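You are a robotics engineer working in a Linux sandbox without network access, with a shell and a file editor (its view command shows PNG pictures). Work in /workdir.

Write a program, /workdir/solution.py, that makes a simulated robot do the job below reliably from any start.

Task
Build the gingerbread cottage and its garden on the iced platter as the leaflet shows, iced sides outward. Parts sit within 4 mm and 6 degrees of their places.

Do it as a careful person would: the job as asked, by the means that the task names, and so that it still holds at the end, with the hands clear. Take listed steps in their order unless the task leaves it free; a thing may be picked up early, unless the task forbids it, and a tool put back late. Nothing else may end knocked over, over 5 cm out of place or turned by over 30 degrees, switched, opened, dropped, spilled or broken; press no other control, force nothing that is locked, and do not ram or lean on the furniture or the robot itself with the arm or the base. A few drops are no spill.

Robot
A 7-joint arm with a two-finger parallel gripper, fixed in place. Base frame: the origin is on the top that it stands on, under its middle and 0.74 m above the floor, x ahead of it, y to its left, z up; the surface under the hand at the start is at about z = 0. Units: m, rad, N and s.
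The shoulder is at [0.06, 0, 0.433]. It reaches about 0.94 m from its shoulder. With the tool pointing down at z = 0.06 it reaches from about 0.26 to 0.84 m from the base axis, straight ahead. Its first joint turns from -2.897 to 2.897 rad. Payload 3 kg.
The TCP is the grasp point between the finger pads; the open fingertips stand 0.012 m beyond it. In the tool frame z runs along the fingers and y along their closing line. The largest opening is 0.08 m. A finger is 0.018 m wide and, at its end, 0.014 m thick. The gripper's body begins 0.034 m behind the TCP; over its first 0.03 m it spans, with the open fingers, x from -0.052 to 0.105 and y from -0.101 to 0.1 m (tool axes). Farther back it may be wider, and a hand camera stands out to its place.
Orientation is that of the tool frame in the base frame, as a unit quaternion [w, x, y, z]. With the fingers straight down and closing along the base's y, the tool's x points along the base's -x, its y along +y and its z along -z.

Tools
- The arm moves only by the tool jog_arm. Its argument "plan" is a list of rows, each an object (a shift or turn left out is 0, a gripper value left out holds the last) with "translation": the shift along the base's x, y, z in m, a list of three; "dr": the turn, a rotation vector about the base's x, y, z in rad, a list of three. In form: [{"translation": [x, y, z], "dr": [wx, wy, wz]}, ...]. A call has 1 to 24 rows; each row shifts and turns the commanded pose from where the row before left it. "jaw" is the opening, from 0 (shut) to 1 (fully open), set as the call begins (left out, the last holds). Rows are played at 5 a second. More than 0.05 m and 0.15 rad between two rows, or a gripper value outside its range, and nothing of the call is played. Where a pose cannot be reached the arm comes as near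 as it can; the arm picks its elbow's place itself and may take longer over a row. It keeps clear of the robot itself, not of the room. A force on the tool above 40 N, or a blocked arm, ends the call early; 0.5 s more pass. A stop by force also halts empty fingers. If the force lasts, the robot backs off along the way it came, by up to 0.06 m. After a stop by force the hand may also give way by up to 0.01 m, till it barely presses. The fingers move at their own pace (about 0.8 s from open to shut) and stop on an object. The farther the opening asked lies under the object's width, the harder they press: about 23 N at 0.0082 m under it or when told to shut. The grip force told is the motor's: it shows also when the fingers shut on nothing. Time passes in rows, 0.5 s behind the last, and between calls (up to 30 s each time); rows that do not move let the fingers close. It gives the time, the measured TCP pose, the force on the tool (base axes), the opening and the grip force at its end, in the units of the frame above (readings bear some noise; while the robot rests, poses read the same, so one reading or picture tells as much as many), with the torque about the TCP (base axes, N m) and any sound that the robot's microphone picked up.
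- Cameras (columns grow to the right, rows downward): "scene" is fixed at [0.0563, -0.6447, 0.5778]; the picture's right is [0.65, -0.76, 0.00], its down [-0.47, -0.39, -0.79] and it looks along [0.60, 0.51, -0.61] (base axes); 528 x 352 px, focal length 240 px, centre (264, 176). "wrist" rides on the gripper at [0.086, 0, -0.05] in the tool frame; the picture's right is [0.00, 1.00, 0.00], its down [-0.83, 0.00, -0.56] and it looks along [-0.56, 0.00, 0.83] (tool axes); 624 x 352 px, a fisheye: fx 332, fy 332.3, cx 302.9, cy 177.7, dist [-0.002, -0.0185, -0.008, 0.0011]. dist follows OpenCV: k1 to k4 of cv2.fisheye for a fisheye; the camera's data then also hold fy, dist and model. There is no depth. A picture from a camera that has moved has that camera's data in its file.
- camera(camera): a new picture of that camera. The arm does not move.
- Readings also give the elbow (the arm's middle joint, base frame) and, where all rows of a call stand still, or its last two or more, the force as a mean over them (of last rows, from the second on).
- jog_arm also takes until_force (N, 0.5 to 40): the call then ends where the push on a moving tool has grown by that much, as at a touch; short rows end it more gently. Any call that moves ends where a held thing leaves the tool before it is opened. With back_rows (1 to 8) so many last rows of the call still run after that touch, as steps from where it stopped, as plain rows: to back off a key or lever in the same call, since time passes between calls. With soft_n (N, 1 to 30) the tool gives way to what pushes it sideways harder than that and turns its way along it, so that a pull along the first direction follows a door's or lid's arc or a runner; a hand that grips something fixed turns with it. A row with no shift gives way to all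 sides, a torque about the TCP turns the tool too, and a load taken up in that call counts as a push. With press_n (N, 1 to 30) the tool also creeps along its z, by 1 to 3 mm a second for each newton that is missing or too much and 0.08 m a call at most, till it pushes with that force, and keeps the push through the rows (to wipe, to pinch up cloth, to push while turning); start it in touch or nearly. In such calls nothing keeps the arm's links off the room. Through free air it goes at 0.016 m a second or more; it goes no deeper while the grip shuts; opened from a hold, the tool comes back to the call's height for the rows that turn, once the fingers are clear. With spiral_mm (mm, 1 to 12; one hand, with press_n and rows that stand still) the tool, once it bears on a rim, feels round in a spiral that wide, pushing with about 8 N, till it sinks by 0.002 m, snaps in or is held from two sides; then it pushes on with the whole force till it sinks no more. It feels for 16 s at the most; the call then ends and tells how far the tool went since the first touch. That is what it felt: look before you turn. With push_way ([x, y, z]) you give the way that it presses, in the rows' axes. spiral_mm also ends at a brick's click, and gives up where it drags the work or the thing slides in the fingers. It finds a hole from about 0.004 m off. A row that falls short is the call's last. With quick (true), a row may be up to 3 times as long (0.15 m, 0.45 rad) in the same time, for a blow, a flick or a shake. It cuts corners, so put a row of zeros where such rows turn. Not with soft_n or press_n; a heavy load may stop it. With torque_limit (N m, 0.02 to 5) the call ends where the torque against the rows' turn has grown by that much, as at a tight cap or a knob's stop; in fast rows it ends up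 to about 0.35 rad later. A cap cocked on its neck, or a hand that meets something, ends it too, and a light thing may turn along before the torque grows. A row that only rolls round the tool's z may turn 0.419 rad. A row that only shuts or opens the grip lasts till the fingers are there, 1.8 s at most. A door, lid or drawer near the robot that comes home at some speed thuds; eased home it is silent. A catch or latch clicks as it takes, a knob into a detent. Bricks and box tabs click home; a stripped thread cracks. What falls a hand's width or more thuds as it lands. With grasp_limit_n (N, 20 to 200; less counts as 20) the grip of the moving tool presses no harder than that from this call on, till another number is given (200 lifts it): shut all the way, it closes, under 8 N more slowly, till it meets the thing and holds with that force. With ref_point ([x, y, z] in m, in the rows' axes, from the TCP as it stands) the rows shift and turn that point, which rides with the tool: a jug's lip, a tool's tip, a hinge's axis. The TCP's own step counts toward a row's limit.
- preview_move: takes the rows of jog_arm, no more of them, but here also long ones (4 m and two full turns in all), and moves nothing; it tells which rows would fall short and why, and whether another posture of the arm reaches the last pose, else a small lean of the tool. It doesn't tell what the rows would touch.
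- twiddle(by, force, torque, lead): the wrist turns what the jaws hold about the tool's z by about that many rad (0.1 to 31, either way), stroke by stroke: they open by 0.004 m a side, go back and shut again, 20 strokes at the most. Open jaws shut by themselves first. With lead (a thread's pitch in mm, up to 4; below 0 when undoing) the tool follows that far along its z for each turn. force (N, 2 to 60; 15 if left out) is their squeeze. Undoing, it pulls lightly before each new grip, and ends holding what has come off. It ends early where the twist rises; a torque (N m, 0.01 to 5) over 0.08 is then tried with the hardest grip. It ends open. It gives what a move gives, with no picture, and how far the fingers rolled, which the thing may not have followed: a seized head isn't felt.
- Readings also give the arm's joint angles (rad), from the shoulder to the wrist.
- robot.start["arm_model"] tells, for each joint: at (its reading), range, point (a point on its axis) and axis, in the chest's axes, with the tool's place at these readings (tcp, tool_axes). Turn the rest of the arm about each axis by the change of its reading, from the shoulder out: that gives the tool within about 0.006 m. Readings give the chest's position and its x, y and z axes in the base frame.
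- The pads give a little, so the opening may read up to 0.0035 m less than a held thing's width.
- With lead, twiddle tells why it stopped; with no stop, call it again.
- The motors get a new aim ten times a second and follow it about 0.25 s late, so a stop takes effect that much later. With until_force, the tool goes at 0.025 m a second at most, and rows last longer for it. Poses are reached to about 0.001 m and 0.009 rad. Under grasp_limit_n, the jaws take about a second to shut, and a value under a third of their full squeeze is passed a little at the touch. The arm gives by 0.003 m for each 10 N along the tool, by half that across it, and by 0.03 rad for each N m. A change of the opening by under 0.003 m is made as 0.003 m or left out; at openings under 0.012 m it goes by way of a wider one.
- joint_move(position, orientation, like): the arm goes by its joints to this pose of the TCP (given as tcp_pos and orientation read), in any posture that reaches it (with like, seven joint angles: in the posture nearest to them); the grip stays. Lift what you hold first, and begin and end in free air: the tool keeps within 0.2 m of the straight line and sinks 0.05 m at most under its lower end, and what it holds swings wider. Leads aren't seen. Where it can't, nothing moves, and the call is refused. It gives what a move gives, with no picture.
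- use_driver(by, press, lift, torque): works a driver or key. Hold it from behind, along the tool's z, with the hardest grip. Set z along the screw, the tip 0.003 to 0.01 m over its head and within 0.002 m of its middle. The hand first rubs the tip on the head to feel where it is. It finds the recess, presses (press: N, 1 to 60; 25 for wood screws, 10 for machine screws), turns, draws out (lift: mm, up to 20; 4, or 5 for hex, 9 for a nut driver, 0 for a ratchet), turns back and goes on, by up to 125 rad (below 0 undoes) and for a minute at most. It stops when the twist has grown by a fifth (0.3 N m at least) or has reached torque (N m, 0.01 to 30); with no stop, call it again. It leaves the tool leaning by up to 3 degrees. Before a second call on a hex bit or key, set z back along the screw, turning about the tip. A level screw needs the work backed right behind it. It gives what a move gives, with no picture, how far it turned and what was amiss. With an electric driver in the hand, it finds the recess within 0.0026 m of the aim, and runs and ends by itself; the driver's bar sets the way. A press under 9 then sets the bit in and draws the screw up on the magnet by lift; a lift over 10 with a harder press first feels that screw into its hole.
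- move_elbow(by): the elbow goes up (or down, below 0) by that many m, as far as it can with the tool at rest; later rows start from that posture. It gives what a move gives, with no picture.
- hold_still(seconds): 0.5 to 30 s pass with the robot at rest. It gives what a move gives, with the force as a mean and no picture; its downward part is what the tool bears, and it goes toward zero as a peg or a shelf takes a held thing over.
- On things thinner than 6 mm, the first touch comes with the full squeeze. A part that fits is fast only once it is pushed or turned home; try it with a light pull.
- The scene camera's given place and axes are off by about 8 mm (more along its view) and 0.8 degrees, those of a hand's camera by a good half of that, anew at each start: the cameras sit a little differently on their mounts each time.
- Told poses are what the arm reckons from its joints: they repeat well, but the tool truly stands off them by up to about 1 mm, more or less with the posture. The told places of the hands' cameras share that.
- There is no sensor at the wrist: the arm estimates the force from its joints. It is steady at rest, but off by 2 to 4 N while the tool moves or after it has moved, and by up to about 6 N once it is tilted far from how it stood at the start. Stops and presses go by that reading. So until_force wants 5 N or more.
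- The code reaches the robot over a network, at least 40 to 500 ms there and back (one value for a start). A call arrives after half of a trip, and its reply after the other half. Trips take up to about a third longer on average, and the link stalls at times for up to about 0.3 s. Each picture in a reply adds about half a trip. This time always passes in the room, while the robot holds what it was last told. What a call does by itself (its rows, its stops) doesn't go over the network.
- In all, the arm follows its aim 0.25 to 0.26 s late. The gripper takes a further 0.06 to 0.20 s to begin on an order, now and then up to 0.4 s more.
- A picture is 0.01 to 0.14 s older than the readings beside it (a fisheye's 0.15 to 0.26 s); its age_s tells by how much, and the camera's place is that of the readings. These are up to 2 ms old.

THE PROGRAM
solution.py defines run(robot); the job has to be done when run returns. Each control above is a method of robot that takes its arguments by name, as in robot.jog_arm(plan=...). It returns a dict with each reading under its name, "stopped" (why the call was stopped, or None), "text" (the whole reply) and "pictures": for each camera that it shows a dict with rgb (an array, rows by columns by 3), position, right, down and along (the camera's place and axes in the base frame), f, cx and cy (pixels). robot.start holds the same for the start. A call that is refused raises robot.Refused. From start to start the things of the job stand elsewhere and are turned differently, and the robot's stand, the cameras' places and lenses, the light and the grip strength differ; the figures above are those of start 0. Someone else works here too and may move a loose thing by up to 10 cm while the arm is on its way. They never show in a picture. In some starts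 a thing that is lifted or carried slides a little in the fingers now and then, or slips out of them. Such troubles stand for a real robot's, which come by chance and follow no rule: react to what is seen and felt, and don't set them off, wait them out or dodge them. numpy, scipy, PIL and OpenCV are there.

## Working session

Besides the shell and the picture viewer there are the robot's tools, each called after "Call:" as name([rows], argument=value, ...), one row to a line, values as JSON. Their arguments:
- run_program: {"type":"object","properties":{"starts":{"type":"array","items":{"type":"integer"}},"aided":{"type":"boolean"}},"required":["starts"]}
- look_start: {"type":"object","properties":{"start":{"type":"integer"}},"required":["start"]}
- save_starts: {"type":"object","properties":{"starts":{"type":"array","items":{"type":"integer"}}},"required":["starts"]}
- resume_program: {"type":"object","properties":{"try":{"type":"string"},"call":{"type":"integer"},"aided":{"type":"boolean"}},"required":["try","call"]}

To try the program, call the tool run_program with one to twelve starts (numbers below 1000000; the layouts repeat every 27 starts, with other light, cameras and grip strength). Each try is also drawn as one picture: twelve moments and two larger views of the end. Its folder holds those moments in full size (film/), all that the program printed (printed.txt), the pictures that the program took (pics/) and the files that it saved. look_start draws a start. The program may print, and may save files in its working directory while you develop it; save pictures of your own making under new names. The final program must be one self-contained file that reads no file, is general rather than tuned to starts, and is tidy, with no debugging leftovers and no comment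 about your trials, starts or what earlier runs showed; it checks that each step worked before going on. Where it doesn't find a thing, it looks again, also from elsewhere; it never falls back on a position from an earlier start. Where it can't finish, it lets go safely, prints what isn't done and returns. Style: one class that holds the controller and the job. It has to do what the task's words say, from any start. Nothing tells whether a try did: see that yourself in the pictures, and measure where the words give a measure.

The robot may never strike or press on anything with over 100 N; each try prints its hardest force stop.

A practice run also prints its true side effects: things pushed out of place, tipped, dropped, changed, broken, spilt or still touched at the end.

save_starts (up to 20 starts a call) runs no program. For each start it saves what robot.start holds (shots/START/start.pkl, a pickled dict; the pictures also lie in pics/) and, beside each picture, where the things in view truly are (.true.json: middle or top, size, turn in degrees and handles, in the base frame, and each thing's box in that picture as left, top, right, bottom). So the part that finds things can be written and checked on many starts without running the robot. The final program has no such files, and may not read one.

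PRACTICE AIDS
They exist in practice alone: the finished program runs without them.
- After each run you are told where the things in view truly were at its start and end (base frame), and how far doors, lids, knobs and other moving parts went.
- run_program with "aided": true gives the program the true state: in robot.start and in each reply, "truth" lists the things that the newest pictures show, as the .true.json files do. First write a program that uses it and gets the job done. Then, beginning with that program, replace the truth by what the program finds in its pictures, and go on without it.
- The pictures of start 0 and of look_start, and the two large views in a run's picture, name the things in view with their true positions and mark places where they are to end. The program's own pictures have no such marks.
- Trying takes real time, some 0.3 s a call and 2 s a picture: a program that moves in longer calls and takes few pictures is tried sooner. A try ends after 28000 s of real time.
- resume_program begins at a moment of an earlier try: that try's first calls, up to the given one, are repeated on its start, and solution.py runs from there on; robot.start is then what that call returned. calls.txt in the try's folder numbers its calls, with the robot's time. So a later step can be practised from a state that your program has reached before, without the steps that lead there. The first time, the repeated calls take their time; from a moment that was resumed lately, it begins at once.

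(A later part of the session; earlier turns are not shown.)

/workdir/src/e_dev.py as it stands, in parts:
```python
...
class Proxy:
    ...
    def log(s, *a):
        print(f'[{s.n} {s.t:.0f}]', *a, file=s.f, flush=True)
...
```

Call:
run_program(starts=[216,218,220,223,225,238], aided=true)

```text
start 216: the program ran to its end; ended at 2681 s after 1329 calls; force stops 0; side effects: gc roof0 broken; picture: runs/041_start216/film.png
truly, at the start (base frame, m): gingerbread door gable middle [0.515, -0.05, 0.071], turned 90.0 degrees; gingerbread heart gable middle [0.435, -0.05, 0.071], turned 90.0 degrees; gingerbread wall middle [0.52, 0.485, 0.045], turned 90.0 degrees; gingerbread wall middle [0.6, 0.485, 0.045], turned 90.0 degrees; gingerbread roof middle [0.6, -0.05, 0.053], turned 90.0 degrees; gingerbread roof middle [0.68, -0.05, 0.053], turned 90.0 degrees; striped candy stick middle [0.685, 0.235, 0.027], turned 179.0 degrees; forked gingerbread tree middle [0.435, 0.445, 0.056], turned 90.0 degrees; arched gingerbread tree middle [0.435, 0.55, 0.056], turned 90.0 degrees; gingerbread fence middle [0.68, 0.445, 0.031], turned 90.0 degrees; gingerbread fence middle [0.68, 0.55, 0.031], turned 90.0 degrees; yellow flower lollipop middle [0.52, 0.595, 0.046], turned 90.0 degrees; pink flower lollipop middle [0.6, 0.595, 0.046], turned 90.0 degrees; gingerbread cottage leaflet middle [0.251, 0.218, 0.133], turned 85.0 degrees
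truly, at the end (base frame, m): gingerbread door gable middle [0.532, 0.19, 0.083], turned 90.0 degrees; gingerbread heart gable middle [0.435, -0.05, 0.071], turned 90.0 degrees; gingerbread wall middle [0.495, 0.23, 0.057], turned -180.0 degrees; gingerbread wall middle [0.494, 0.152, 0.057], turned -5.0 degrees; gingerbread roof middle [0.446, 0.116, 0.056], turned 80.0 degrees; gingerbread roof middle [0.68, -0.05, 0.053], turned 90.0 degrees; striped candy stick middle [0.685, 0.235, 0.027], turned 180.0 degrees; forked gingerbread tree middle [0.393, 0.392, 0.014], turned -168.0 degrees; arched gingerbread tree middle [0.435, 0.55, 0.056], turned 90.0 degrees; gingerbread fence middle [0.593, 0.241, 0.043], turned -90.0 degrees; gingerbread fence middle [0.647, 0.402, 0.031], turned 90.0 degrees; yellow flower lollipop middle [0.559, 0.57, 0.021], turned 35.0 degrees; pink flower lollipop middle [0.585, 0.337, 0.027], turned -70.0 degrees; iced platter middle [0.52, 0.235, 0.025], turned 90.0 degrees; green pastry board middle [0.56, 0.235, 0.014], turned 90.0 degrees; gingerbread cottage leaflet middle [0.251, 0.218, 0.133], turned 85.0 degrees
0:ok(145) 1:ok(76) 2:ok(161) 3:ok(83) 4:FAIL(341) 7:FAIL(95) 9:ok(73) 10:FAIL(152) 11:FAIL(48) 12:FAIL(138)

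start 218: the program ran to its end; ended at 3161 s after 1328 calls; force stops 0; side effects: gc flower0 broken; picture: runs/041_start218/film.png
truly, at the start (base frame, m): gingerbread door gable middle [0.515, -0.1, 0.071], turned 90.0 degrees; gingerbread heart gable middle [0.435, -0.1, 0.071], turned 90.0 degrees; gingerbread wall middle [0.52, 0.435, 0.045], turned 90.0 degrees; gingerbread wall middle [0.6, 0.435, 0.045], turned 90.0 degrees; gingerbread roof middle [0.6, -0.1, 0.053], turned 90.0 degrees; gingerbread roof middle [0.68, -0.1, 0.053], turned 90.0 degrees; striped candy stick middle [0.685, 0.185, 0.027], turned 179.0 degrees; forked gingerbread tree middle [0.435, 0.395, 0.056], turned 90.0 degrees; arched gingerbread tree middle [0.435, 0.5, 0.056], turned 90.0 degrees; gingerbread fence middle [0.68, 0.395, 0.031], turned 90.0 degrees; gingerbread fence middle [0.68, 0.5, 0.031], turned 90.0 degrees; yellow flower lollipop middle [0.52, 0.545, 0.046], turned 90.0 degrees; pink flower lollipop middle [0.6, 0.545, 0.046], turned 90.0 degrees; gingerbread cottage leaflet middle [0.252, 0.15, 0.133], turned 93.0 degrees; iced platter middle [0.52, 0.185, 0.025], turned 90.0 degrees; green pastry board middle [0.56, 0.185, 0.014], turned 90.0 degrees
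truly, at the end (base frame, m): gingerbread door gable middle [0.534, 0.141, 0.083], turned 90.0 degrees; gingerbread heart gable middle [0.458, 0.14, 0.083], turned -90.0 degrees; gingerbread wall middle [0.497, 0.181, 0.057], turned -180.0 degrees; gingerbread wall middle [0.496, 0.101, 0.057], turned 1.0 degrees; gingerbread roof middle [0.496, 0.109, 0.115], turned 0.0 degrees; gingerbread roof middle [0.496, 0.173, 0.115], turned -180.0 degrees; striped candy stick middle [0.496, 0.141, 0.149], turned -90.0 degrees; forked gingerbread tree middle [0.48, 0.285, 0.068], turned -90.0 degrees; arched gingerbread tree middle [0.481, 0.285, 0.068], turned 0.0 degrees; gingerbread fence middle [0.663, 0.414, 0.031], turned 90.0 degrees; yellow flower lollipop middle [0.561, 0.483, 0.015], turned -170.0 degrees; pink flower lollipop middle [0.574, 0.33, 0.028], turned 95.0 degrees; iced platter middle [0.52, 0.185, 0.025], turned 90.0 degrees; green pastry board middle [0.56, 0.185, 0.014], turned 90.0 degrees; gingerbread cottage leaflet middle [0.252, 0.15, 0.133], turned 93.0 degrees
0:ok(98) 1:ok(117) 2:ok(118) 3:ok(178) 4:ok(30) 5:ok(29) 6:ok(103) 7:ok(147) 8:ok(79) 9:FAIL(121) 10:ok(109) 11:FAIL(135) 12:FAIL(43)

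start 220: the program ran to its end; ended at 3104 s after 1409 calls; force stops 0; side effects: none; picture: runs/041_start220/film.png
truly, at the start (base frame, m): gingerbread door gable middle [0.293, -0.294, 0.071], turned 45.0 degrees; gingerbread heart gable middle [0.237, -0.237, 0.071], turned 45.0 degrees; gingerbread wall middle [0.675, 0.081, 0.045], turned 45.0 degrees; gingerbread wall middle [0.732, 0.025, 0.045], turned 45.0 degrees; gingerbread roof middle [0.353, -0.354, 0.053], turned 45.0 degrees; gingerbread roof middle [0.41, -0.41, 0.053], turned 45.0 degrees; striped candy stick middle [0.615, -0.212, 0.027], turned 134.0 degrees; forked gingerbread tree middle [0.587, 0.113, 0.056], turned 45.0 degrees; arched gingerbread tree middle [0.661, 0.187, 0.056], turned 45.0 degrees; gingerbread fence middle [0.76, -0.06, 0.031], turned 45.0 degrees; gingerbread fence middle [0.834, 0.014, 0.031], turned 45.0 degrees; yellow flower lollipop middle [0.753, 0.159, 0.046], turned 45.0 degrees; pink flower lollipop middle [0.81, 0.102, 0.046], turned 45.0 degrees; green pastry board middle [0.527, -0.124, 0.014], turned 45.0 degrees; iced platter middle [0.498, -0.096, 0.025], turned 45.0 degrees
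truly, at the end (base frame, m): gingerbread door gable middle [0.476, -0.136, 0.083], turned 45.0 degrees; gingerbread heart gable middle [0.236, -0.237, 0.07], turned 45.0 degrees; gingerbread wall middle [0.478, -0.081, 0.057], turned 135.0 degrees; gingerbread wall middle [0.423, -0.135, 0.057], turned -51.0 degrees; gingerbread roof middle [0.364, -0.122, 0.058], turned 38.0 degrees; gingerbread roof middle [0.41, -0.41, 0.053], turned 45.0 degrees; striped candy stick middle [0.615, -0.212, 0.027], turned 135.0 degrees; forked gingerbread tree middle [0.542, 0.005, 0.068], turned -135.0 degrees; arched gingerbread tree middle [0.544, 0.004, 0.068], turned -45.0 degrees; gingerbread fence middle [0.555, -0.144, 0.043], turned 45.0 degrees; gingerbread fence middle [0.621, -0.123, 0.031], turned 45.0 degrees; yellow flower lollipop middle [0.753, 0.159, 0.046], turned 45.0 degrees; pink flower lollipop middle [0.81, 0.102, 0.046], turned 45.0 degrees; iced platter middle [0.499, -0.095, 0.025], turned 45.0 degrees; green pastry board middle [0.527, -0.124, 0.014], turned 45.0 degrees
0:ok(96) 1:ok(148) 2:ok(240) 3:ok(91) 4:FAIL(391) 7:ok(82) 8:ok(108) 9:ok(107) CAP

start 223: the program ran to its end; ended at 2001 s after 1025 calls; force stops 0; side effects: gc flower0 broken; picture: runs/041_start223/film.png
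truly, at the start (base frame, m): gingerbread door gable middle [0.415, 0.05, 0.071], turned 90.0 degrees; gingerbread heart gable middle [0.335, 0.05, 0.071], turned 90.0 degrees; gingerbread wall middle [0.42, 0.585, 0.045], turned 90.0 degrees; gingerbread wall middle [0.5, 0.585, 0.045], turned 90.0 degrees; gingerbread roof middle [0.5, 0.05, 0.053], turned 90.0 degrees; gingerbread roof middle [0.58, 0.05, 0.053], turned 90.0 degrees; striped candy stick middle [0.585, 0.335, 0.027], turned 179.0 degrees; forked gingerbread tree middle [0.335, 0.545, 0.056], turned 90.0 degrees; arched gingerbread tree middle [0.335, 0.65, 0.056], turned 90.0 degrees; gingerbread fence middle [0.58, 0.545, 0.031], turned 90.0 degrees; gingerbread fence middle [0.58, 0.65, 0.031], turned 90.0 degrees; yellow flower lollipop middle [0.42, 0.695, 0.046], turned 90.0 degrees; pink flower lollipop middle [0.5, 0.695, 0.046], turned 90.0 degrees; iced platter middle [0.42, 0.335, 0.025], turned 90.0 degrees; green pastry board middle [0.46, 0.335, 0.014], turned 90.0 degrees
truly, at the end (base frame, m): gingerbread door gable middle [0.433, 0.29, 0.083], turned 90.0 degrees; gingerbread heart gable middle [0.335, 0.05, 0.071], turned -90.0 degrees; gingerbread wall middle [0.396, 0.33, 0.057], turned 180.0 degrees; gingerbread wall middle [0.532, 0.554, 0.022], turned 91.0 degrees; gingerbread roof middle [0.5, 0.05, 0.053], turned 90.0 degrees; gingerbread roof middle [0.58, 0.05, 0.053], turned 90.0 degrees; striped candy stick middle [0.585, 0.335, 0.027], turned 3.0 degrees; forked gingerbread tree middle [0.379, 0.436, 0.068], turned -91.0 degrees; arched gingerbread tree middle [0.38, 0.437, 0.068], turned -1.0 degrees; gingerbread fence middle [0.518, 0.432, 0.027], turned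 173.0 degrees; yellow flower lollipop middle [0.51, 0.362, 0.027], turned -2.0 degrees; pink flower lollipop middle [0.481, 0.637, 0.019], turned -178.0 degrees; gingerbread cottage leaflet middle [0.145, 0.401, 0.133], turned 87.0 degrees; iced platter middle [0.42, 0.335, 0.025], turned 90.0 degrees; green pastry board middle [0.46, 0.335, 0.014], turned 90.0 degrees
0:ok(173) 1:ok(76) 2:ok(117) 3:FAIL(119) 7:ok(75) 8:ok(74) 9:FAIL(110) 10:ok(89) 11:FAIL(129) 12:FAIL(45)

start 225: the program crashed; ended at 27 s after 18 calls; force stops 0; side effects: none; picture: runs/041_start225/film.png
truly, at the start (base frame, m): gingerbread door gable middle [0.465, 0.0, 0.071], turned 90.0 degrees; gingerbread heart gable middle [0.385, 0.0, 0.071], turned 90.0 degrees; gingerbread wall middle [0.47, 0.535, 0.045], turned 90.0 degrees; gingerbread wall middle [0.55, 0.535, 0.045], turned 90.0 degrees; gingerbread roof middle [0.55, 0.0, 0.053], turned 90.0 degrees; gingerbread roof middle [0.63, 0.0, 0.053], turned 90.0 degrees; striped candy stick middle [0.635, 0.285, 0.027], turned 179.0 degrees; forked gingerbread tree middle [0.385, 0.495, 0.056], turned 90.0 degrees; arched gingerbread tree middle [0.385, 0.6, 0.056], turned 90.0 degrees; gingerbread fence middle [0.63, 0.495, 0.031], turned 90.0 degrees; gingerbread fence middle [0.63, 0.6, 0.031], turned 90.0 degrees; yellow flower lollipop middle [0.47, 0.645, 0.046], turned 90.0 degrees; pink flower lollipop middle [0.55, 0.645, 0.046], turned 90.0 degrees; gingerbread cottage leaflet middle [0.225, 0.223, 0.133], turned 91.0 degrees; iced platter middle [0.47, 0.285, 0.025], turned 90.0 degrees; green pastry board middle [0.51, 0.285, 0.014], turned 90.0 degrees
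truly, at the end (base frame, m): gingerbread door gable middle [0.465, 0.0, 0.071], turned 90.0 degrees; gingerbread heart gable middle [0.385, 0.0, 0.071], turned 90.0 degrees; gingerbread wall middle [0.47, 0.535, 0.045], turned 90.0 degrees; gingerbread wall middle [0.55, 0.535, 0.045], turned 90.0 degrees; gingerbread roof middle [0.55, 0.0, 0.053], turned 90.0 degrees; gingerbread roof middle [0.63, 0.0, 0.053], turned 90.0 degrees; striped candy stick middle [0.635, 0.285, 0.027], turned 179.0 degrees; forked gingerbread tree middle [0.385, 0.495, 0.056], turned 90.0 degrees; arched gingerbread tree middle [0.385, 0.6, 0.056], turned 90.0 degrees; gingerbread fence middle [0.63, 0.495, 0.031], turned 90.0 degrees; yellow flower lollipop middle [0.47, 0.645, 0.046], turned 90.0 degrees; green pastry board middle [0.51, 0.285, 0.014], turned 90.0 degrees; iced platter middle [0.47, 0.285, 0.025], turned 90.0 degrees; gingerbread cottage leaflet middle [0.225, 0.223, 0.133], turned 91.0 degrees
Traceback (most recent call last):
  File "solution.py", line 1587, in run
    b.find_platter(); b.calibrate(); nominal(b); b.r2=np.random.default_rng(int(abs(b.mount[0,3])*1e5))
                      ~~~~~~~~~~~^^
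  File "solution.py", line 1517, in calibrate
    r = super().calibrate(); s.robot.log('cal', len(r), six(s.mount), six(s.platter.pose), s.board_colour.round(), s.offset.round(1)); return r
  File "solution.py", line 982, in calibrate
    raise Stuck("the platter was not seen well enough")
<run_path>.Stuck: the platter was not seen well enough

start 238: the program ran to its end; ended at 2085 s after 1040 calls; force stops 0; side effects: gc flower0 broken; gc flower1 broken; picture: runs/041_start238/film.png
truly, at the start (base frame, m): gingerbread door gable middle [0.465, -0.05, 0.071], turned 90.0 degrees; gingerbread heart gable middle [0.385, -0.05, 0.071], turned 90.0 degrees; gingerbread wall middle [0.47, 0.485, 0.045], turned 90.0 degrees; gingerbread wall middle [0.55, 0.485, 0.045], turned 90.0 degrees; gingerbread roof middle [0.55, -0.05, 0.053], turned 90.0 degrees; gingerbread roof middle [0.63, -0.05, 0.053], turned 90.0 degrees; striped candy stick middle [0.635, 0.235, 0.027], turned 179.0 degrees; forked gingerbread tree middle [0.385, 0.445, 0.056], turned 90.0 degrees; arched gingerbread tree middle [0.385, 0.55, 0.056], turned 90.0 degrees; gingerbread fence middle [0.63, 0.445, 0.031], turned 90.0 degrees; gingerbread fence middle [0.63, 0.55, 0.031], turned 90.0 degrees; yellow flower lollipop middle [0.47, 0.595, 0.046], turned 90.0 degrees; pink flower lollipop middle [0.55, 0.595, 0.046], turned 90.0 degrees; iced platter middle [0.47, 0.235, 0.025], turned 90.0 degrees; green pastry board middle [0.51, 0.235, 0.014], turned 90.0 degrees; gingerbread cottage leaflet middle [0.222, 0.248, 0.133], turned 91.0 degrees
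truly, at the end (base frame, m): gingerbread door gable middle [0.484, 0.191, 0.083], turned 90.0 degrees; gingerbread heart gable middle [0.407, 0.191, 0.083], turned -90.0 degrees; gingerbread wall middle [0.446, 0.23, 0.057], turned 180.0 degrees; gingerbread roof middle [0.505, 0.039, 0.027], turned -138.0 degrees; striped candy stick middle [0.635, 0.235, 0.027], turned 180.0 degrees; forked gingerbread tree middle [0.43, 0.335, 0.068], turned -90.0 degrees; arched gingerbread tree middle [0.43, 0.335, 0.068], turned 0.0 degrees; gingerbread fence middle [0.543, 0.241, 0.043], turned -90.0 degrees; gingerbread fence middle [0.544, 0.139, 0.043], turned -90.0 degrees; yellow flower lollipop middle [0.536, 0.31, 0.057], turned -94.0 degrees; pink flower lollipop middle [0.585, 0.441, 0.015], turned -32.0 degrees; iced platter middle [0.47, 0.235, 0.025], turned 90.0 degrees; green pastry board middle [0.51, 0.235, 0.014], turned 90.0 degrees; gingerbread cottage leaflet middle [0.222, 0.248, 0.133], turned 91.0 degrees
0:ok(72) 1:ok(79) 2:ok(73) 3:ok(76) 4:FAIL(42) 7:ok(80) 8:ok(76) 9:ok(119) 10:ok(186) 11:ok(85) 12:FAIL(135)
```

```bash
cd /workdir; cat runs/041_start225/log.txt | head; cat > dev/lg.sh <<'E'
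# lg.sh RUN from to : compact log
awk -v a=${2:-0} -v b=${3:-99999} '{n=substr($1,2)+0; if (n>=a && n<=b) print}' /workdir/runs/$1*/log.txt | sed -E 's/^\[([0-9]+) [0-9]+\]/\1/; s/ +/ /g; s/\[ /[/g; s/\.( |\])/\1/g; s/-0( |\])/0\1/g; s/stopped in row ([0-9]+): the force on the tool changed by as much as was asked[^[]*/touch r\1 /; s/REVIEW.*/REVIEW/' | grep -v "^[0-9]* recognise" | cut -c1-${4:-170}
E
sh dev/lg.sh 041_start216 0 520
```

```text
17 cal 4 [2.5 1.2 2.5 -0.4 -0.2 -0.2] [520 235.7 0 0 0 0 ] [87 90 69] [0.1 0.6 -0.3]
17 plan door gable grip [0 0 92] [0 0 -1] [1 0 0] goal [13 -45 24 0 0 0] 0.4
23 meas door gable [-5.1 -285.3 11.8 -0.2 0.1 0.1] d [-0.1 -0.3 -0.2 -0.2 0.1 0.1] 389 0.79 arm [-0.4 0.1 0 ] true [-5 -286 71] y90.0 t0
27 GRIPF 26.0 7.1000000000000005 true [-5 -286 87] y90.0 t0
28 DROPPING door gable 3 19 [-2.3 -243.6 49.7 -0.4 0.1 0 ]
30 TROUBLE Dropped('it slipped from the fingers')
30 LOST door gable
60 meas heart gable [-83.9 -285.3 12.1 0.1 -11.4 0 ] d [1.1 -0.3 0.1 0.1 -11.4 0 ] 419 0.64 arm [-0.2 0.3 -0.7] true [-95 -286 71] y90.0 t11
60 REVIEW
89 meas wall [-0.6 250.4 11.6 0 0.3 0 ] d [-0.6 0.4 -0.4 0 0.3 0 ] 502 0.8 arm [-0.2 0 -0.7] true [0 249 45] y90.0 t0
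89 REVIEW
106 REVIEW
122 REVIEW
123 found door gable [-1.2 -242.7 18.3 -3.9 -52.6 1.1] 791 0.66 true [-48 -240 55] y89.0 t53
136 found door gable [-1.3 -242.2 18.7 -3.9 -52.5 1.3] 2107 0.68 true [-48 -240 55] y89.0 t53
136 plan door gable grip [12 0 86] [-0.71 0 -0.71] [0 1 0] goal [13 -45 24 0 0 0] 0.9
140 meas door gable [-1.4 -242.4 18.6 -3.8 -52.4 1.2] d [-0.2 -0.1 0 0 0.2 -0.1] 310 0.79 arm [0.1 0.1 -0.5] true [-48 -240 55] y89.0 t53
145 GRIPF 19.2 65.4 true [-48 -240 68] y90.0 t53
150 release [13.6 -45.6 23.9 -0.2 -0.2 0 ] arm [-0.5 0.2 -0.6] 428 0.83 true [13 -46 83] y90.0 t0
162 meas door gable [13.6 -45.6 23.9 -0.2 -0.2 0 ] d [0 0 0 0 0 0] 827 0.86 arm [0.2 -0.2 -0.6] true [13 -46 83] y90.0 t0
162 RESULT 0:ok(145)
162 plan heart gable grip [0 0 98] [0 0.34 -0.94] [1 0 0] goal [-63 -45 24 0 0 180] 0.4
170 meas heart gable [-84.4 -286.6 12.8 0 -10.5 0 ] d [-0.4 -1.3 0.8 -0.1 0.9 0.1] 304 0.77 arm [-0.3 -0.6 0.1] true [-95 -286 71] y90.0 t11
178 DROPPING heart gable 15 29 [-81.3 -144.9 52.5 4.2 -3.7 100.1]
180 TROUBLE Dropped('it slipped from the fingers')
180 LOST heart gable
195 REVIEW
196 found heart gable [-80.3 -150.2 12.3 -0.3 0.1 93.1] 1141 0.79 true [-80 -151 71] y-177.0 t0
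209 found heart gable [-80.3 -150.2 12.2 -0.2 0 93.2] 2272 0.8 true [-80 -151 71] y-177.0 t0
209 plan heart gable grip [0 0 92] [0 0 -1] [1 0 0] goal [-63 -45 24 0 0 180] 0.1
215 meas heart gable [-80.3 -150.4 11.9 -0.3 0.1 93.1] d [-0.2 0 -0.4 0 0.1 0 ] 452 0.79 arm [-0.3 -0.5 0.4] true [-80 -151 71] y-177.0 t0
219 GRIPF 32.0 6.8 true [-80 -150 89] y-177.0 t0
224 release [-63.1 -45 24.5 0.4 0.2 -179.8] arm [0.1 -0.4 0.8] 212 0.68 true [-63 -46 83] y-90.0 t0
238 meas heart gable [-63.1 -45 24.5 0.4 0.2 -179.8] d [0 0 0 0 0 0] 770 0.91 arm [-0.1 -0.2 -0.2] true [-63 -46 83] y-90.0 t0
238 RESULT 1:ok(76)
238 plan wall grip [0 0 58] [0 0 -1] [1 0 0] goal [-25 -5 24 0 0 90] 0.5
244 meas wall [-0.2 250 11.8 0.1 -0.1 0 ] d [0.4 -0.4 0.2 0.1 -0.3 0 ] 337 0.83 arm [0.3 0.2 -0.3] true [0 249 45] y90.0 t0
249 GRIPF 30.5 6.4 true [0 249 59] y90.0 t0
251 DROPPING wall 34 42 [-20.7 31.9 138.3 0.2 -0.1 130.5]
253 TROUBLE Dropped('it slipped from the fingers')
253 LOST wall
282 meas heart gable [-62 -44.4 25.5 36.4 -0.5 -176.2] d [-1.1 -0.6 0.9 0.5 23.1 -0.1] 372 0.5 arm [-0.1 -0.3 0.1] true [-89 -46 78] y-90.0 t28
282 REVIEW
283 found wall [-37.2 20.6 46.1 13.7 24.6 119.1] 834 0.87 true [-26 27 77] y-149.0 t23
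296 found wall [-37.1 20.6 46.3 13.7 24.5 119.1] 1640 0.86 true [-26 27 77] y-149.0 t23
296 plan heart gable grip [0 0 92] [0 0 -1] [1 0 0] goal [-85 -285 12 0 0 0] 0.1
303 meas heart gable [-61.9 -45.1 25.6 42.3 -0.4 -174.9] d [-0.1 0.7 0.1 -0.1 3.9 0 ] 512 0.91 arm [0.1 0.5 0.1] true [-89 -46 78] y-90.0 t28
303 TROUBLE Stuck('the heart gable has shifted')
303 plan heart gable grip [-11 0 89] [0.57 0 -0.82] [0 -1 0] goal [-85 -285 12 0 0 0] 0.8
307 meas heart gable [-61.9 -45.1 25.4 42.4 -0.4 -174.8] d [0.1 0 -0.2 0 0.1 0 ] 172 0.66 arm [0 -0.1 0.5] true [-89 -46 78] y-90.0 t28
312 GRIPF 19.9 65.3 true [-89 -46 179] y-90.0 t28
318 release [-85.1 -285.3 11.9 -0.3 -0.1 -0.1] arm [0.3 -0.1 -0.2] 213 0.65 true [-86 -286 72] y90.0 t1
332 meas heart gable [-85.3 -285.5 11 0 0 -0.2] d [-0.2 -0.2 -0.9 0.3 0.1 -0.1] 533 0.82 arm [-0.6 -0.2 -0.6] true [-85 -286 71] y90.0 t0
332 plan wall grip [0 0 58] [0 0 -1] [-1 0 0] goal [-25 -5 24 0 0 90] 0.1
338 meas wall [-37.1 20.6 46.3 13.7 24.5 119.1] d [0 0 0 0 0 0] 67 0.15 arm [-0.2 -0.6 -0.6] true [-6 14 57] y-117.0 t11
338 TROUBLE Stuck('the wall is not where it was')
338 LOST wall
355 REVIEW
356 found wall [-11.8 17.4 23.6 14.4 -3.7 152.2] 972 0.89 true [-6 14 57] y-117.0 t11
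369 found wall [-11.8 17.3 23.8 14.4 -3.6 152.2] 1901 0.89 true [-6 14 57] y-117.0 t11
369 plan wall grip [0 -58 45] [0 0.5 -0.87] [1 0 0] goal [-25 -5 24 0 0 90] 1.2
375 meas wall [-11.7 17.4 23.6 14.4 -3.6 152.2] d [0 -0.1 -0.1 0 0 0 ] 274 0.93 arm [-0.1 -0.4 0.3] true [-6 14 57] y-117.0 t11
385 release [-24.7 -4.4 24.7 -0.1 -0.3 89.6] arm [-0.2 0.1 -0.3] 530 0.82 true [-25 -5 59] y180.0 t0
399 meas wall [-24.5 -4.8 22.3 0 0 89.6] d [-0.4 -0.2 -2.4 0.3 0.2 -0.1] 452 0.92 arm [-0.1 -0.3 -0.3] true [-25 -5 57] y180.0 t0
399 RESULT 2:ok(161)
399 plan wall grip [0 0 58] [0 0 -1] [1 0 0] goal [-25 -85 24 0 0 -90] 0.1
411 meas wall [80 250.3 12 0.3 -0.1 -0.1] d [0 0.3 0 0.3 -0.1 -0.1] 346 0.84 arm [1 0 -0.1] true [80 249 45] y90.0 t0
417 DROPPING wall 18 42 [33.3 98.8 66 0.4 -0.2 120.9]
419 TROUBLE Dropped('it slipped from the fingers')
419 LOST wall
436 REVIEW
437 found wall [26.6 79.4 23.3 0.6 0.4 136.4] 949 0.85 true [27 78 57] y-134.0 t0
451 found wall [26.5 79.2 23.2 0.6 0.5 136.4] 1769 0.84 true [27 78 57] y-134.0 t0
451 plan wall grip [0 0 58] [0 0 -1] [-1 0 0] goal [-25 -85 24 0 0 -90] 0.1
457 meas wall [26.5 79.3 23.4 0.5 0.1 136.4] d [0.1 0 0.2 -0.3 -0.1 0 ] 343 0.87 arm [0.4 -0.1 -0.4] true [27 78 57] y-134.0 t0
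468 release [-24.9 -85.1 23.9 -0.2 0.2 -89.8] arm [0.5 -0.3 0 ] 242 0.67 true [-25 -5 57] y180.0 t0
482 meas wall [-25.4 -85.2 23.1 -0.6 -0.6 -89.9] d [0.1 -0.5 -0.8 0.3 -0.8 -0.1] 458 0.9 arm [0.6 -0.2 0 ] true [-25 -86 57] y0.0 t0
482 RESULT 3:ok(83)
482 plan roof grip [0 0 58] [0 0 -1] [1 0 0] goal [-25 -105.8 86.8 -35.2 -35.2 -84.9] 0.3
488 meas roof [80 -284.8 11.7 0.2 0.1 -0.1] d [0 0.2 -0.3 0.2 0.1 -0.1] 234 0.98 arm [0.5 0 -0.2] true [80 -286 53] y90.0 t0
499 release [-25 -103.5 89.5 -35.1 -35.1 -84.7] arm [0.3 -0.4 0.8] 40 0.8 true [160 -286 53] y90.0 t0
514 meas roof [-25.4 -105.4 86.7 -35.1 -35.1 -84.7] d [0 0 0 0 0 0] 80 0.22 arm [0.3 0.6 -0.6] true [-76 -122 57] y80.0 t90
514 TROUBLE Stuck('the roof is not where it was')
514 LOST roof
```

```bash
cd /workdir; sh dev/lg.sh 041_start216 820 1400 | grep -v "REVIEW\|LOST"; grep -E "^\[(3[0-9]|[4-9][0-9]|1[0-2][0-9]) .*recognise" runs/041_start216/log.txt
```

```text
823 TROUBLE Stuck('the roof was not found')
823 RESULT 4:FAIL(341)
823 plan forked tree grip [0 -16 64] [0 0 -1] [1 0 0] goal [-40 100 24 0 0 0] 0.4
831 meas forked tree [-84.5 209.4 11 -0.2 -0.7 -0.2] d [0.5 -0.6 -1 -0.2 -0.7 -0.2] 185 0.74 arm [0 0 -0.6] true [-85 209 56] y90.0 t0
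837 GRIPF 27.8 6.6 true [-84 209 72] y90.0 t1
839 DROPPING forked tree 36 55 [-70.3 111.9 60.1 0.3 -0.4 115.7]
841 TROUBLE Dropped('it slipped from the fingers')
859 found forked tree [-95.1 114 28.7 -35.8 -104.3 -53.4] 777 0.78 true [-118 149 18] y-143.0 t104
875 found forked tree [-95.1 113.9 28.6 -35.8 -104.2 -53.3] 1535 0.77 true [-118 149 18] y-143.0 t104
875 plan forked tree grip [12 1 2] [-0.71 -0.18 0.68] [0 0.96592583 0.25881905] goal [24.4 110.5 42 110.4 -29.6 110.4] 12.4
881 meas forked tree [-95.1 113.9 28.4 -35.9 -104.1 -53.3] d [-0.2 -0.1 0 -0.1 0 0.1] 296 0.73 arm [0.6 0.3 -0.2] true [-118 149 18] y-143.0 t104
887 TROUBLE Stuck('the fingers did not close on the forked tree')
905 found forked tree [-118.2 114.6 16 -52.3 -87.3 -72.4] 805 0.8 true [-127 156 14] y-168.0 t93
918 found forked tree [-118.2 114.6 16 -52.3 -87.4 -72.3] 1618 0.8 true [-127 156 14] y-168.0 t93
918 NOPLAN forked tree 0.9
918 TROUBLE Stuck('no grip takes the forked tree to its place')
918 RESULT 7:FAIL(95)
918 plan fence grip [0 -22 33] [0 0.47 -0.88] [1 0 0] goal [73 5 24 0 0 180] 0.4
924 meas fence [160.2 209.9 11.6 0 -0.5 0 ] d [0.2 -0.1 -0.4 0 -0.5 0 ] 223 0.9 arm [0.8 -0.2 0 ] true [160 209 31] y90.0 t0
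929 DROPPING fence 18 29 [83.8 68.8 66.5 0.6 -0.2 120.3]
931 TROUBLE Dropped('it slipped from the fingers')
947 found fence [81.7 65.7 24.2 -0.7 0 122.3] 556 0.73 true [82 65 43] y-147.0 t0
963 found fence [81.7 65.6 24.2 -1.3 0.5 122 ] 1083 0.71 true [82 65 43] y-147.0 t0
963 plan fence grip [0 -22 33] [0 0.47 -0.88] [-1 0 0] goal [73 5 24 0 0 180] 0.1
968 meas fence [81.7 65.6 25 -2.4 1 122.5] d [-0.1 -0.1 0.8 -0.1 1 0.4] 168 0.67 arm [0 -0.7 0 ] true [82 65 43] y-147.0 t0
977 release [73.5 5.7 24.8 -0.1 -0.1 -179.9] arm [0.3 -0.5 -0.3] 243 0.78 true [73 5 43] y-90.0 t0
991 meas fence [74.3 6.3 21.8 -2.6 -0.9 179.3] d [-0.8 -0.6 -3 -0.6 1.7 -0.7] 171 0.53 arm [0.3 -0.2 0.1] true [73 5 43] y-90.0 t0
991 RESULT 9:ok(73)
991 plan fence grip [0 -22 33] [0 0.47 -0.88] [1 0 0] goal [73 -95 24 0 0 0] 0.1
995 meas fence [159.2 314.8 11.2 -0.1 -0.5 0.1] d [-0.8 -0.2 -0.8 -0.1 -0.5 0.1] 212 0.87 arm [0.3 -0.1 0.3] true [160 314 31] y90.0 t0
1001 DROPPING fence 10 30 [127.4 169.1 50.3 -0.4 -0.4 0.3]
1003 TROUBLE Dropped('it slipped from the fingers')
1020 found fence [127.3 167.1 13 0 -0.6 -1.1] 634 0.77 true [127 166 31] y90.0 t0
1050 found fence [126.9 167 42.9 0.5 -179 -1.4] 517 0.77 true [127 166 31] y90.0 t0
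1082 found fence [127.9 167.7 12.3 -3.9 -1.6 178.6] 398 0.8 true [127 166 31] y90.0 t0
1125 meas wall [-26.3 -85.1 23.5 -3.3 -1.7 -94.8] d [-0.7 -0.4 -0.2 -0.4 0.3 -1.7] 297 0.49 arm [0.8 -0.3 0.6] true [-26 -84 57] y-5.0 t2
1143 TROUBLE Stuck('the fence was not found')
1143 RESULT 10:FAIL(152)
1143 plan yellow lollipop grip [0 0 57] [0 0 -1] [1 0 0] goal [60 75 24 0 0 0] 0.3
1151 meas yellow lollipop [-0.1 360.4 12 0 0 0.2] d [-0.1 0.4 0 0 0 0.2] 91 0.83 arm [0.2 0.4 -0.2] true [0 359 46] y90.0 t0
1157 DROPPING yellow lollipop 8 55 [9 317.4 55.7 -0.2 0 -54.2]
1159 TROUBLE Dropped('it slipped from the fingers')
1177 found yellow lollipop [12.2 316.1 14.8 45.2 82.9 101.8] 337 0.82 true [39 334 21] y35.0 t79
1191 found yellow lollipop [12.4 316.2 14.6 -71.5 38.4 -45.4] 659 0.81 true [39 334 21] y35.0 t79
1191 NOPLAN yellow lollipop 0.5
1191 TROUBLE Stuck('no grip takes the yellow lollipop to its place')
1191 RESULT 11:FAIL(48)
1191 plan pink lollipop grip [0 0 57] [0 0.26 -0.97] [1 0 0] goal [40 118 24 0 0 0] 0.3
1197 meas pink lollipop [79.6 360 12 0 0 0.5] d [-0.4 0 0 0 0 0.5] 79 0.72 arm [0.4 -0.2 -0.1] true [80 359 46] y90.0 t0
1203 DROPPING pink lollipop 15 19 [43.9 147 64.5 0.2 0 0.1]
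1205 TROUBLE Dropped('it slipped from the fingers')
1223 found pink lollipop [93.4 113.8 27.3 21.5 -87.3 11.6] 347 0.94 true [62 101 27] y-69.0 t90
1238 found pink lollipop [93.3 113.8 27.3 18.1 -88.4 15.2] 697 0.93 true [62 101 27] y-69.0 t90
1238 plan pink lollipop grip [9 3 34] [-1 0 0] [0 0 -1] goal [121.4 152.1 16 90.7 -52.4 90.7] 5.1
1244 meas pink lollipop [93.4 113.8 27.2 17.5 -88.7 15.7] d [0 0 0 0 -0.1 0.7] 127 0.88 arm [0.2 0 -0.1] true [62 101 27] y-69.0 t90
1250 TROUBLE Stuck('the fingers did not close on the pink lollipop')
1270 found pink lollipop [96.5 115.1 27.3 15.7 -89.1 18 ] 293 0.82 true [65 102 27] y-68.0 t90
1285 found pink lollipop [96.5 115.2 27.2 13.9 -89.2 19.8] 579 0.81 true [65 102 27] y-68.0 t90
1285 plan pink lollipop grip [13 0 29] [-0.94 0 -0.34] [0 -1 0] goal [101.4 182.1 16 90.7 -52.4 90.7] 4.6
1290 meas pink lollipop [96.5 115.2 27.3 15.5 -89.2 18.2] d [0.1 0 -0.1 0 -0.3 -2 ] 111 0.8 arm [-0.3 -0.5 -1.1] true [65 102 27] y-68.0 t90
1295 TROUBLE Stuck('the fingers did not close on the pink lollipop')
1313 found pink lollipop [96.7 113.3 26.9 8.1 -90.3 23.3] 280 0.82 true [65 101 27] y-70.0 t90
1329 found pink lollipop [96.7 113.3 27.4 11.5 -90.4 19.9] 557 0.81 true [65 101 27] y-70.0 t90
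1329 RESULT 12:FAIL(138)
1329 end
[61 98] recognise 5 False 8.2
[90 150] recognise 5 False 8.3
[107 181] recognise 5 False 9.1
[123 214] recognise 5 False 9.5
```

```bash
cd /workdir; sh dev/lg.sh 041_start218 915 1400 | grep -v "REVIEW\|LOST"; echo; sh dev/lg.sh 041_start223 380 505 | grep -v "REVIEW\|LOST";
```

```text
920 meas arched tree [-38.9 100.7 22.2 0.4 -0.7 91.1] d [0.9 -1.3 -2 -0.2 -0.7 0.9] 164 0.69 arm [1.2 -0.7 -0.1] true [-40 100 68] y0.0 t0
920 RESULT 8:ok(79)
920 plan fence grip [0 -22 33] [0 0.47 -0.88] [1 0 0] goal [73 5 24 0 0 180] 0.4
926 meas fence [159.7 209 11.4 -0.2 -0.2 -0.2] d [1 -0.5 -0.6 -0.1 -0.3 0 ] 219 0.88 arm [0.3 0.8 0.3] true [159 208 31] y90.0 t0
932 DROPPING fence 12 29 [98.4 120.3 52.4 0.3 0 79.4]
934 TROUBLE Dropped('it slipped from the fingers')
950 found fence [98.6 120.4 23 -17.6 16.1 -99.2] 727 0.86 true [105 119 40] y169.0 t21
1010 PLATTER MOVED [-1.5 1 0 0 0 -0.1]
1026 found fence [100.9 95.9 39.3 -28.1 43.1 -51.7] 95 0.48 true [106 118 40] y169.0 t21
1041 TROUBLE Stuck('the fence was not found')
1041 RESULT 9:FAIL(121)
1041 plan fence grip [0 -22 33] [0 0.47 -0.88] [1 0 0] goal [73 -95 24 0 0 0] 0.1
1047 meas fence [161.3 312.7 11.3 -0.1 -0.3 0 ] d [1.5 -1.1 -0.7 -0.1 -0.3 0.1] 218 0.9 arm [0.2 0.5 0.2] true [161 313 31] y90.0 t0
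1052 DROPPING fence 5 30 [145.6 240.8 49.5 -0.1 -0.3 0.1]
1054 TROUBLE Dropped('it slipped from the fingers')
1071 PLATTER MOVED [1.3 -2 0 0 0 0.1]
1072 found fence [142.9 228.7 12.2 0.2 0.1 0.3] 630 0.79 true [143 229 31] y90.0 t0
1105 found fence [98.5 119.7 22.3 14.3 18.5 79 ] 554 0.87 true [105 120 40] y169.0 t21
1121 found fence [98.7 120 22.6 14.9 17.7 79 ] 1318 0.86 true [105 120 40] y169.0 t21
1121 plan fence grip [0 22 33] [0 -0.47 -0.88] [1 0 0] goal [73 -95 24 0 0 180] 0.1
1127 meas fence [98.8 120 22.8 15 17.8 79 ] d [0 -0.1 0.2 0 0 0 ] 229 0.8 arm [1.1 -0.4 -0.2] true [105 120 40] y169.0 t21
1131 GRIPF 26.1 6.1000000000000005 true [103 121 48] y170.0 t21
1136 STOP jog_arm touch r6 [-1.8, 2.9, -0.8] []
1136 release [73.8 -96.5 26.3 0.1 0.9 -180 ] arm [1.9 -0.6 0.4] 131 0.46 true [143 229 31] y90.0 t0
1150 meas fence [72.1 -95.4 22.6 -3 -1.3 -179.2] d [1.6 -1 -3.7 1.4 -2 0.7] 156 0.61 arm [1.6 -1.1 -0.5] true [71 -95 43] y-89.0 t0
1150 RESULT 10:ok(109)
1150 plan yellow lollipop grip [0 0 57] [0 0 -1] [1 0 0] goal [60 75 24 0 0 0] 0.3
1156 meas yellow lollipop [1.8 360.7 12 0 0 0 ] d [2.5 -0.2 0 0 0 0.1] 101 0.85 arm [0 -0.2 0.1] true [1 361 46] y90.0 t0
1163 DROPPING yellow lollipop 7 55 [9.9 323.2 55.4 0 -0.3 -47 ]
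1165 TROUBLE Dropped('it slipped from the fingers')
1183 found yellow lollipop [36.7 325.6 15.4 65 70.3 -58.9] 334 0.87 true [42 292 15] y-170.0 t90
1199 found yellow lollipop [36.5 325.7 15.2 57.6 78.3 -68.2] 691 0.9 true [42 292 15] y-170.0 t90
1199 plan yellow lollipop grip [-11 1 34] [0.94 0.34 0 ] [0 0 1] goal [77.1 269.9 26.1 -127.3 0 127.3] 2.8
1204 meas yellow lollipop [36.7 325.5 15.3 57.8 78.8 -67.9] d [-0.2 0.1 0.2 -0.2 0.5 0 ] 122 0.88 arm [0.5 -0.4 -0.1] true [42 292 15] y-170.0 t90
1210 TROUBLE Stuck('the fingers did not close on the yellow lollipop')
1228 found yellow lollipop [36.6 328.8 14.4 68 64 -53.1] 292 0.78 true [42 296 15] y-170.0 t90
1244 found yellow lollipop [36.4 329 14.9 65.3 68.8 -57.7] 571 0.75 true [42 296 15] y-170.0 t90
1244 plan yellow lollipop grip [-11 -1 34] [0.94 -0.34 0 ] [0 0 -1] goal [32.1 251.4 26.1 -110.4 29.6 110.4] 2.8
1249 meas yellow lollipop [36.8 328.8 15.3 65.9 69.2 -57.4] d [-0.4 0.4 0.3 0.1 0.6 0.1] 89 0.64 arm [0.1 -0.4 0.2] true [42 296 15] y-170.0 t90
1255 TROUBLE Stuck('the fingers did not close on the yellow lollipop')
1271 found yellow lollipop [35.3 332 15.2 78.8 -58.8 71.9] 293 0.77 true [41 298 15] y-170.0 t90
1285 found yellow lollipop [35.7 331.8 14.7 72.1 -70.3 82.6] 592 0.78 true [41 298 15] y-170.0 t90
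1285 RESULT 11:FAIL(135)
1285 plan pink lollipop grip [0 0 57] [0 0 -1] [-1 0 0] goal [40 118 24 0 0 0] 0.4
1290 meas pink lollipop [80.6 360.9 12 0 0 -1.3] d [1.3 0.2 0 0 0 -1.2] 82 0.7 arm [-0.2 0.6 0.4] true [81 360 46] y90.0 t0
1295 GRIPF 24.5 6.1000000000000005 true [81 361 68] y89.0 t0
1296 DROPPING pink lollipop 12 19 [51.6 190.1 56 0.1 0.2 -0.3]
1298 TROUBLE Dropped('it slipped from the fingers')
1313 found pink lollipop [51.8 174.9 13.7 -6.1 96.8 -150.2] 322 0.84 true [53 145 28] y95.0 t65
1328 found pink lollipop [51.8 175 13.5 65.1 3.9 1.7] 652 0.85 true [53 145 28] y95.0 t65
1328 NOPLAN pink lollipop 0.7
1328 TROUBLE Stuck('no grip takes the pink lollipop to its place')
1328 RESULT 12:FAIL(43)
1328 end

384 meas wall [-24.5 -4.9 23.7 0.1 0.1 90 ] d [0 0 0 0 0 0] 445 0.92 arm [-0.3 0.7 0.3] true [-25 -5 57] y180.0 t0
384 RESULT 2:ok(117)
384 plan wall grip [0 0 58] [0 0 -1] [1 0 0] goal [-25 -85 24 0 0 -90] 0.1
390 meas wall [79.9 250 11.4 0.3 0 -0.2] d [-0.1 0 -0.6 0.3 0 -0.2] 316 0.8 arm [0.9 -0.5 0.1] true [78 251 45] y90.0 t0
395 GRIPF 24.0 6.4 true [78 250 60] y90.0 t1
396 DROPPING wall 2 26 [70.9 219.5 49.7 -0.3 -0.3 -7.8]
398 TROUBLE Dropped('it slipped from the fingers')
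448 found wall [79.6 218.7 29.1 -1.3 102.3 0.8] 493 0.59 true [110 220 23] y91.0 t102
487 meas pink lollipop [78.6 359.3 12 0 0 0.8] d [-1.4 -0.7 0 0 0 0.8] 106 0.7 arm [0.1 -0.9 -0.2] true [77 361 46] y90.0 t0
503 TROUBLE Stuck('the wall was not found')
503 RESULT 3:FAIL(119)
503 plan forked tree grip [0 -16 64] [0 0 -1] [1 0 0] goal [-40 100 24 0 0 0] 0.5
```

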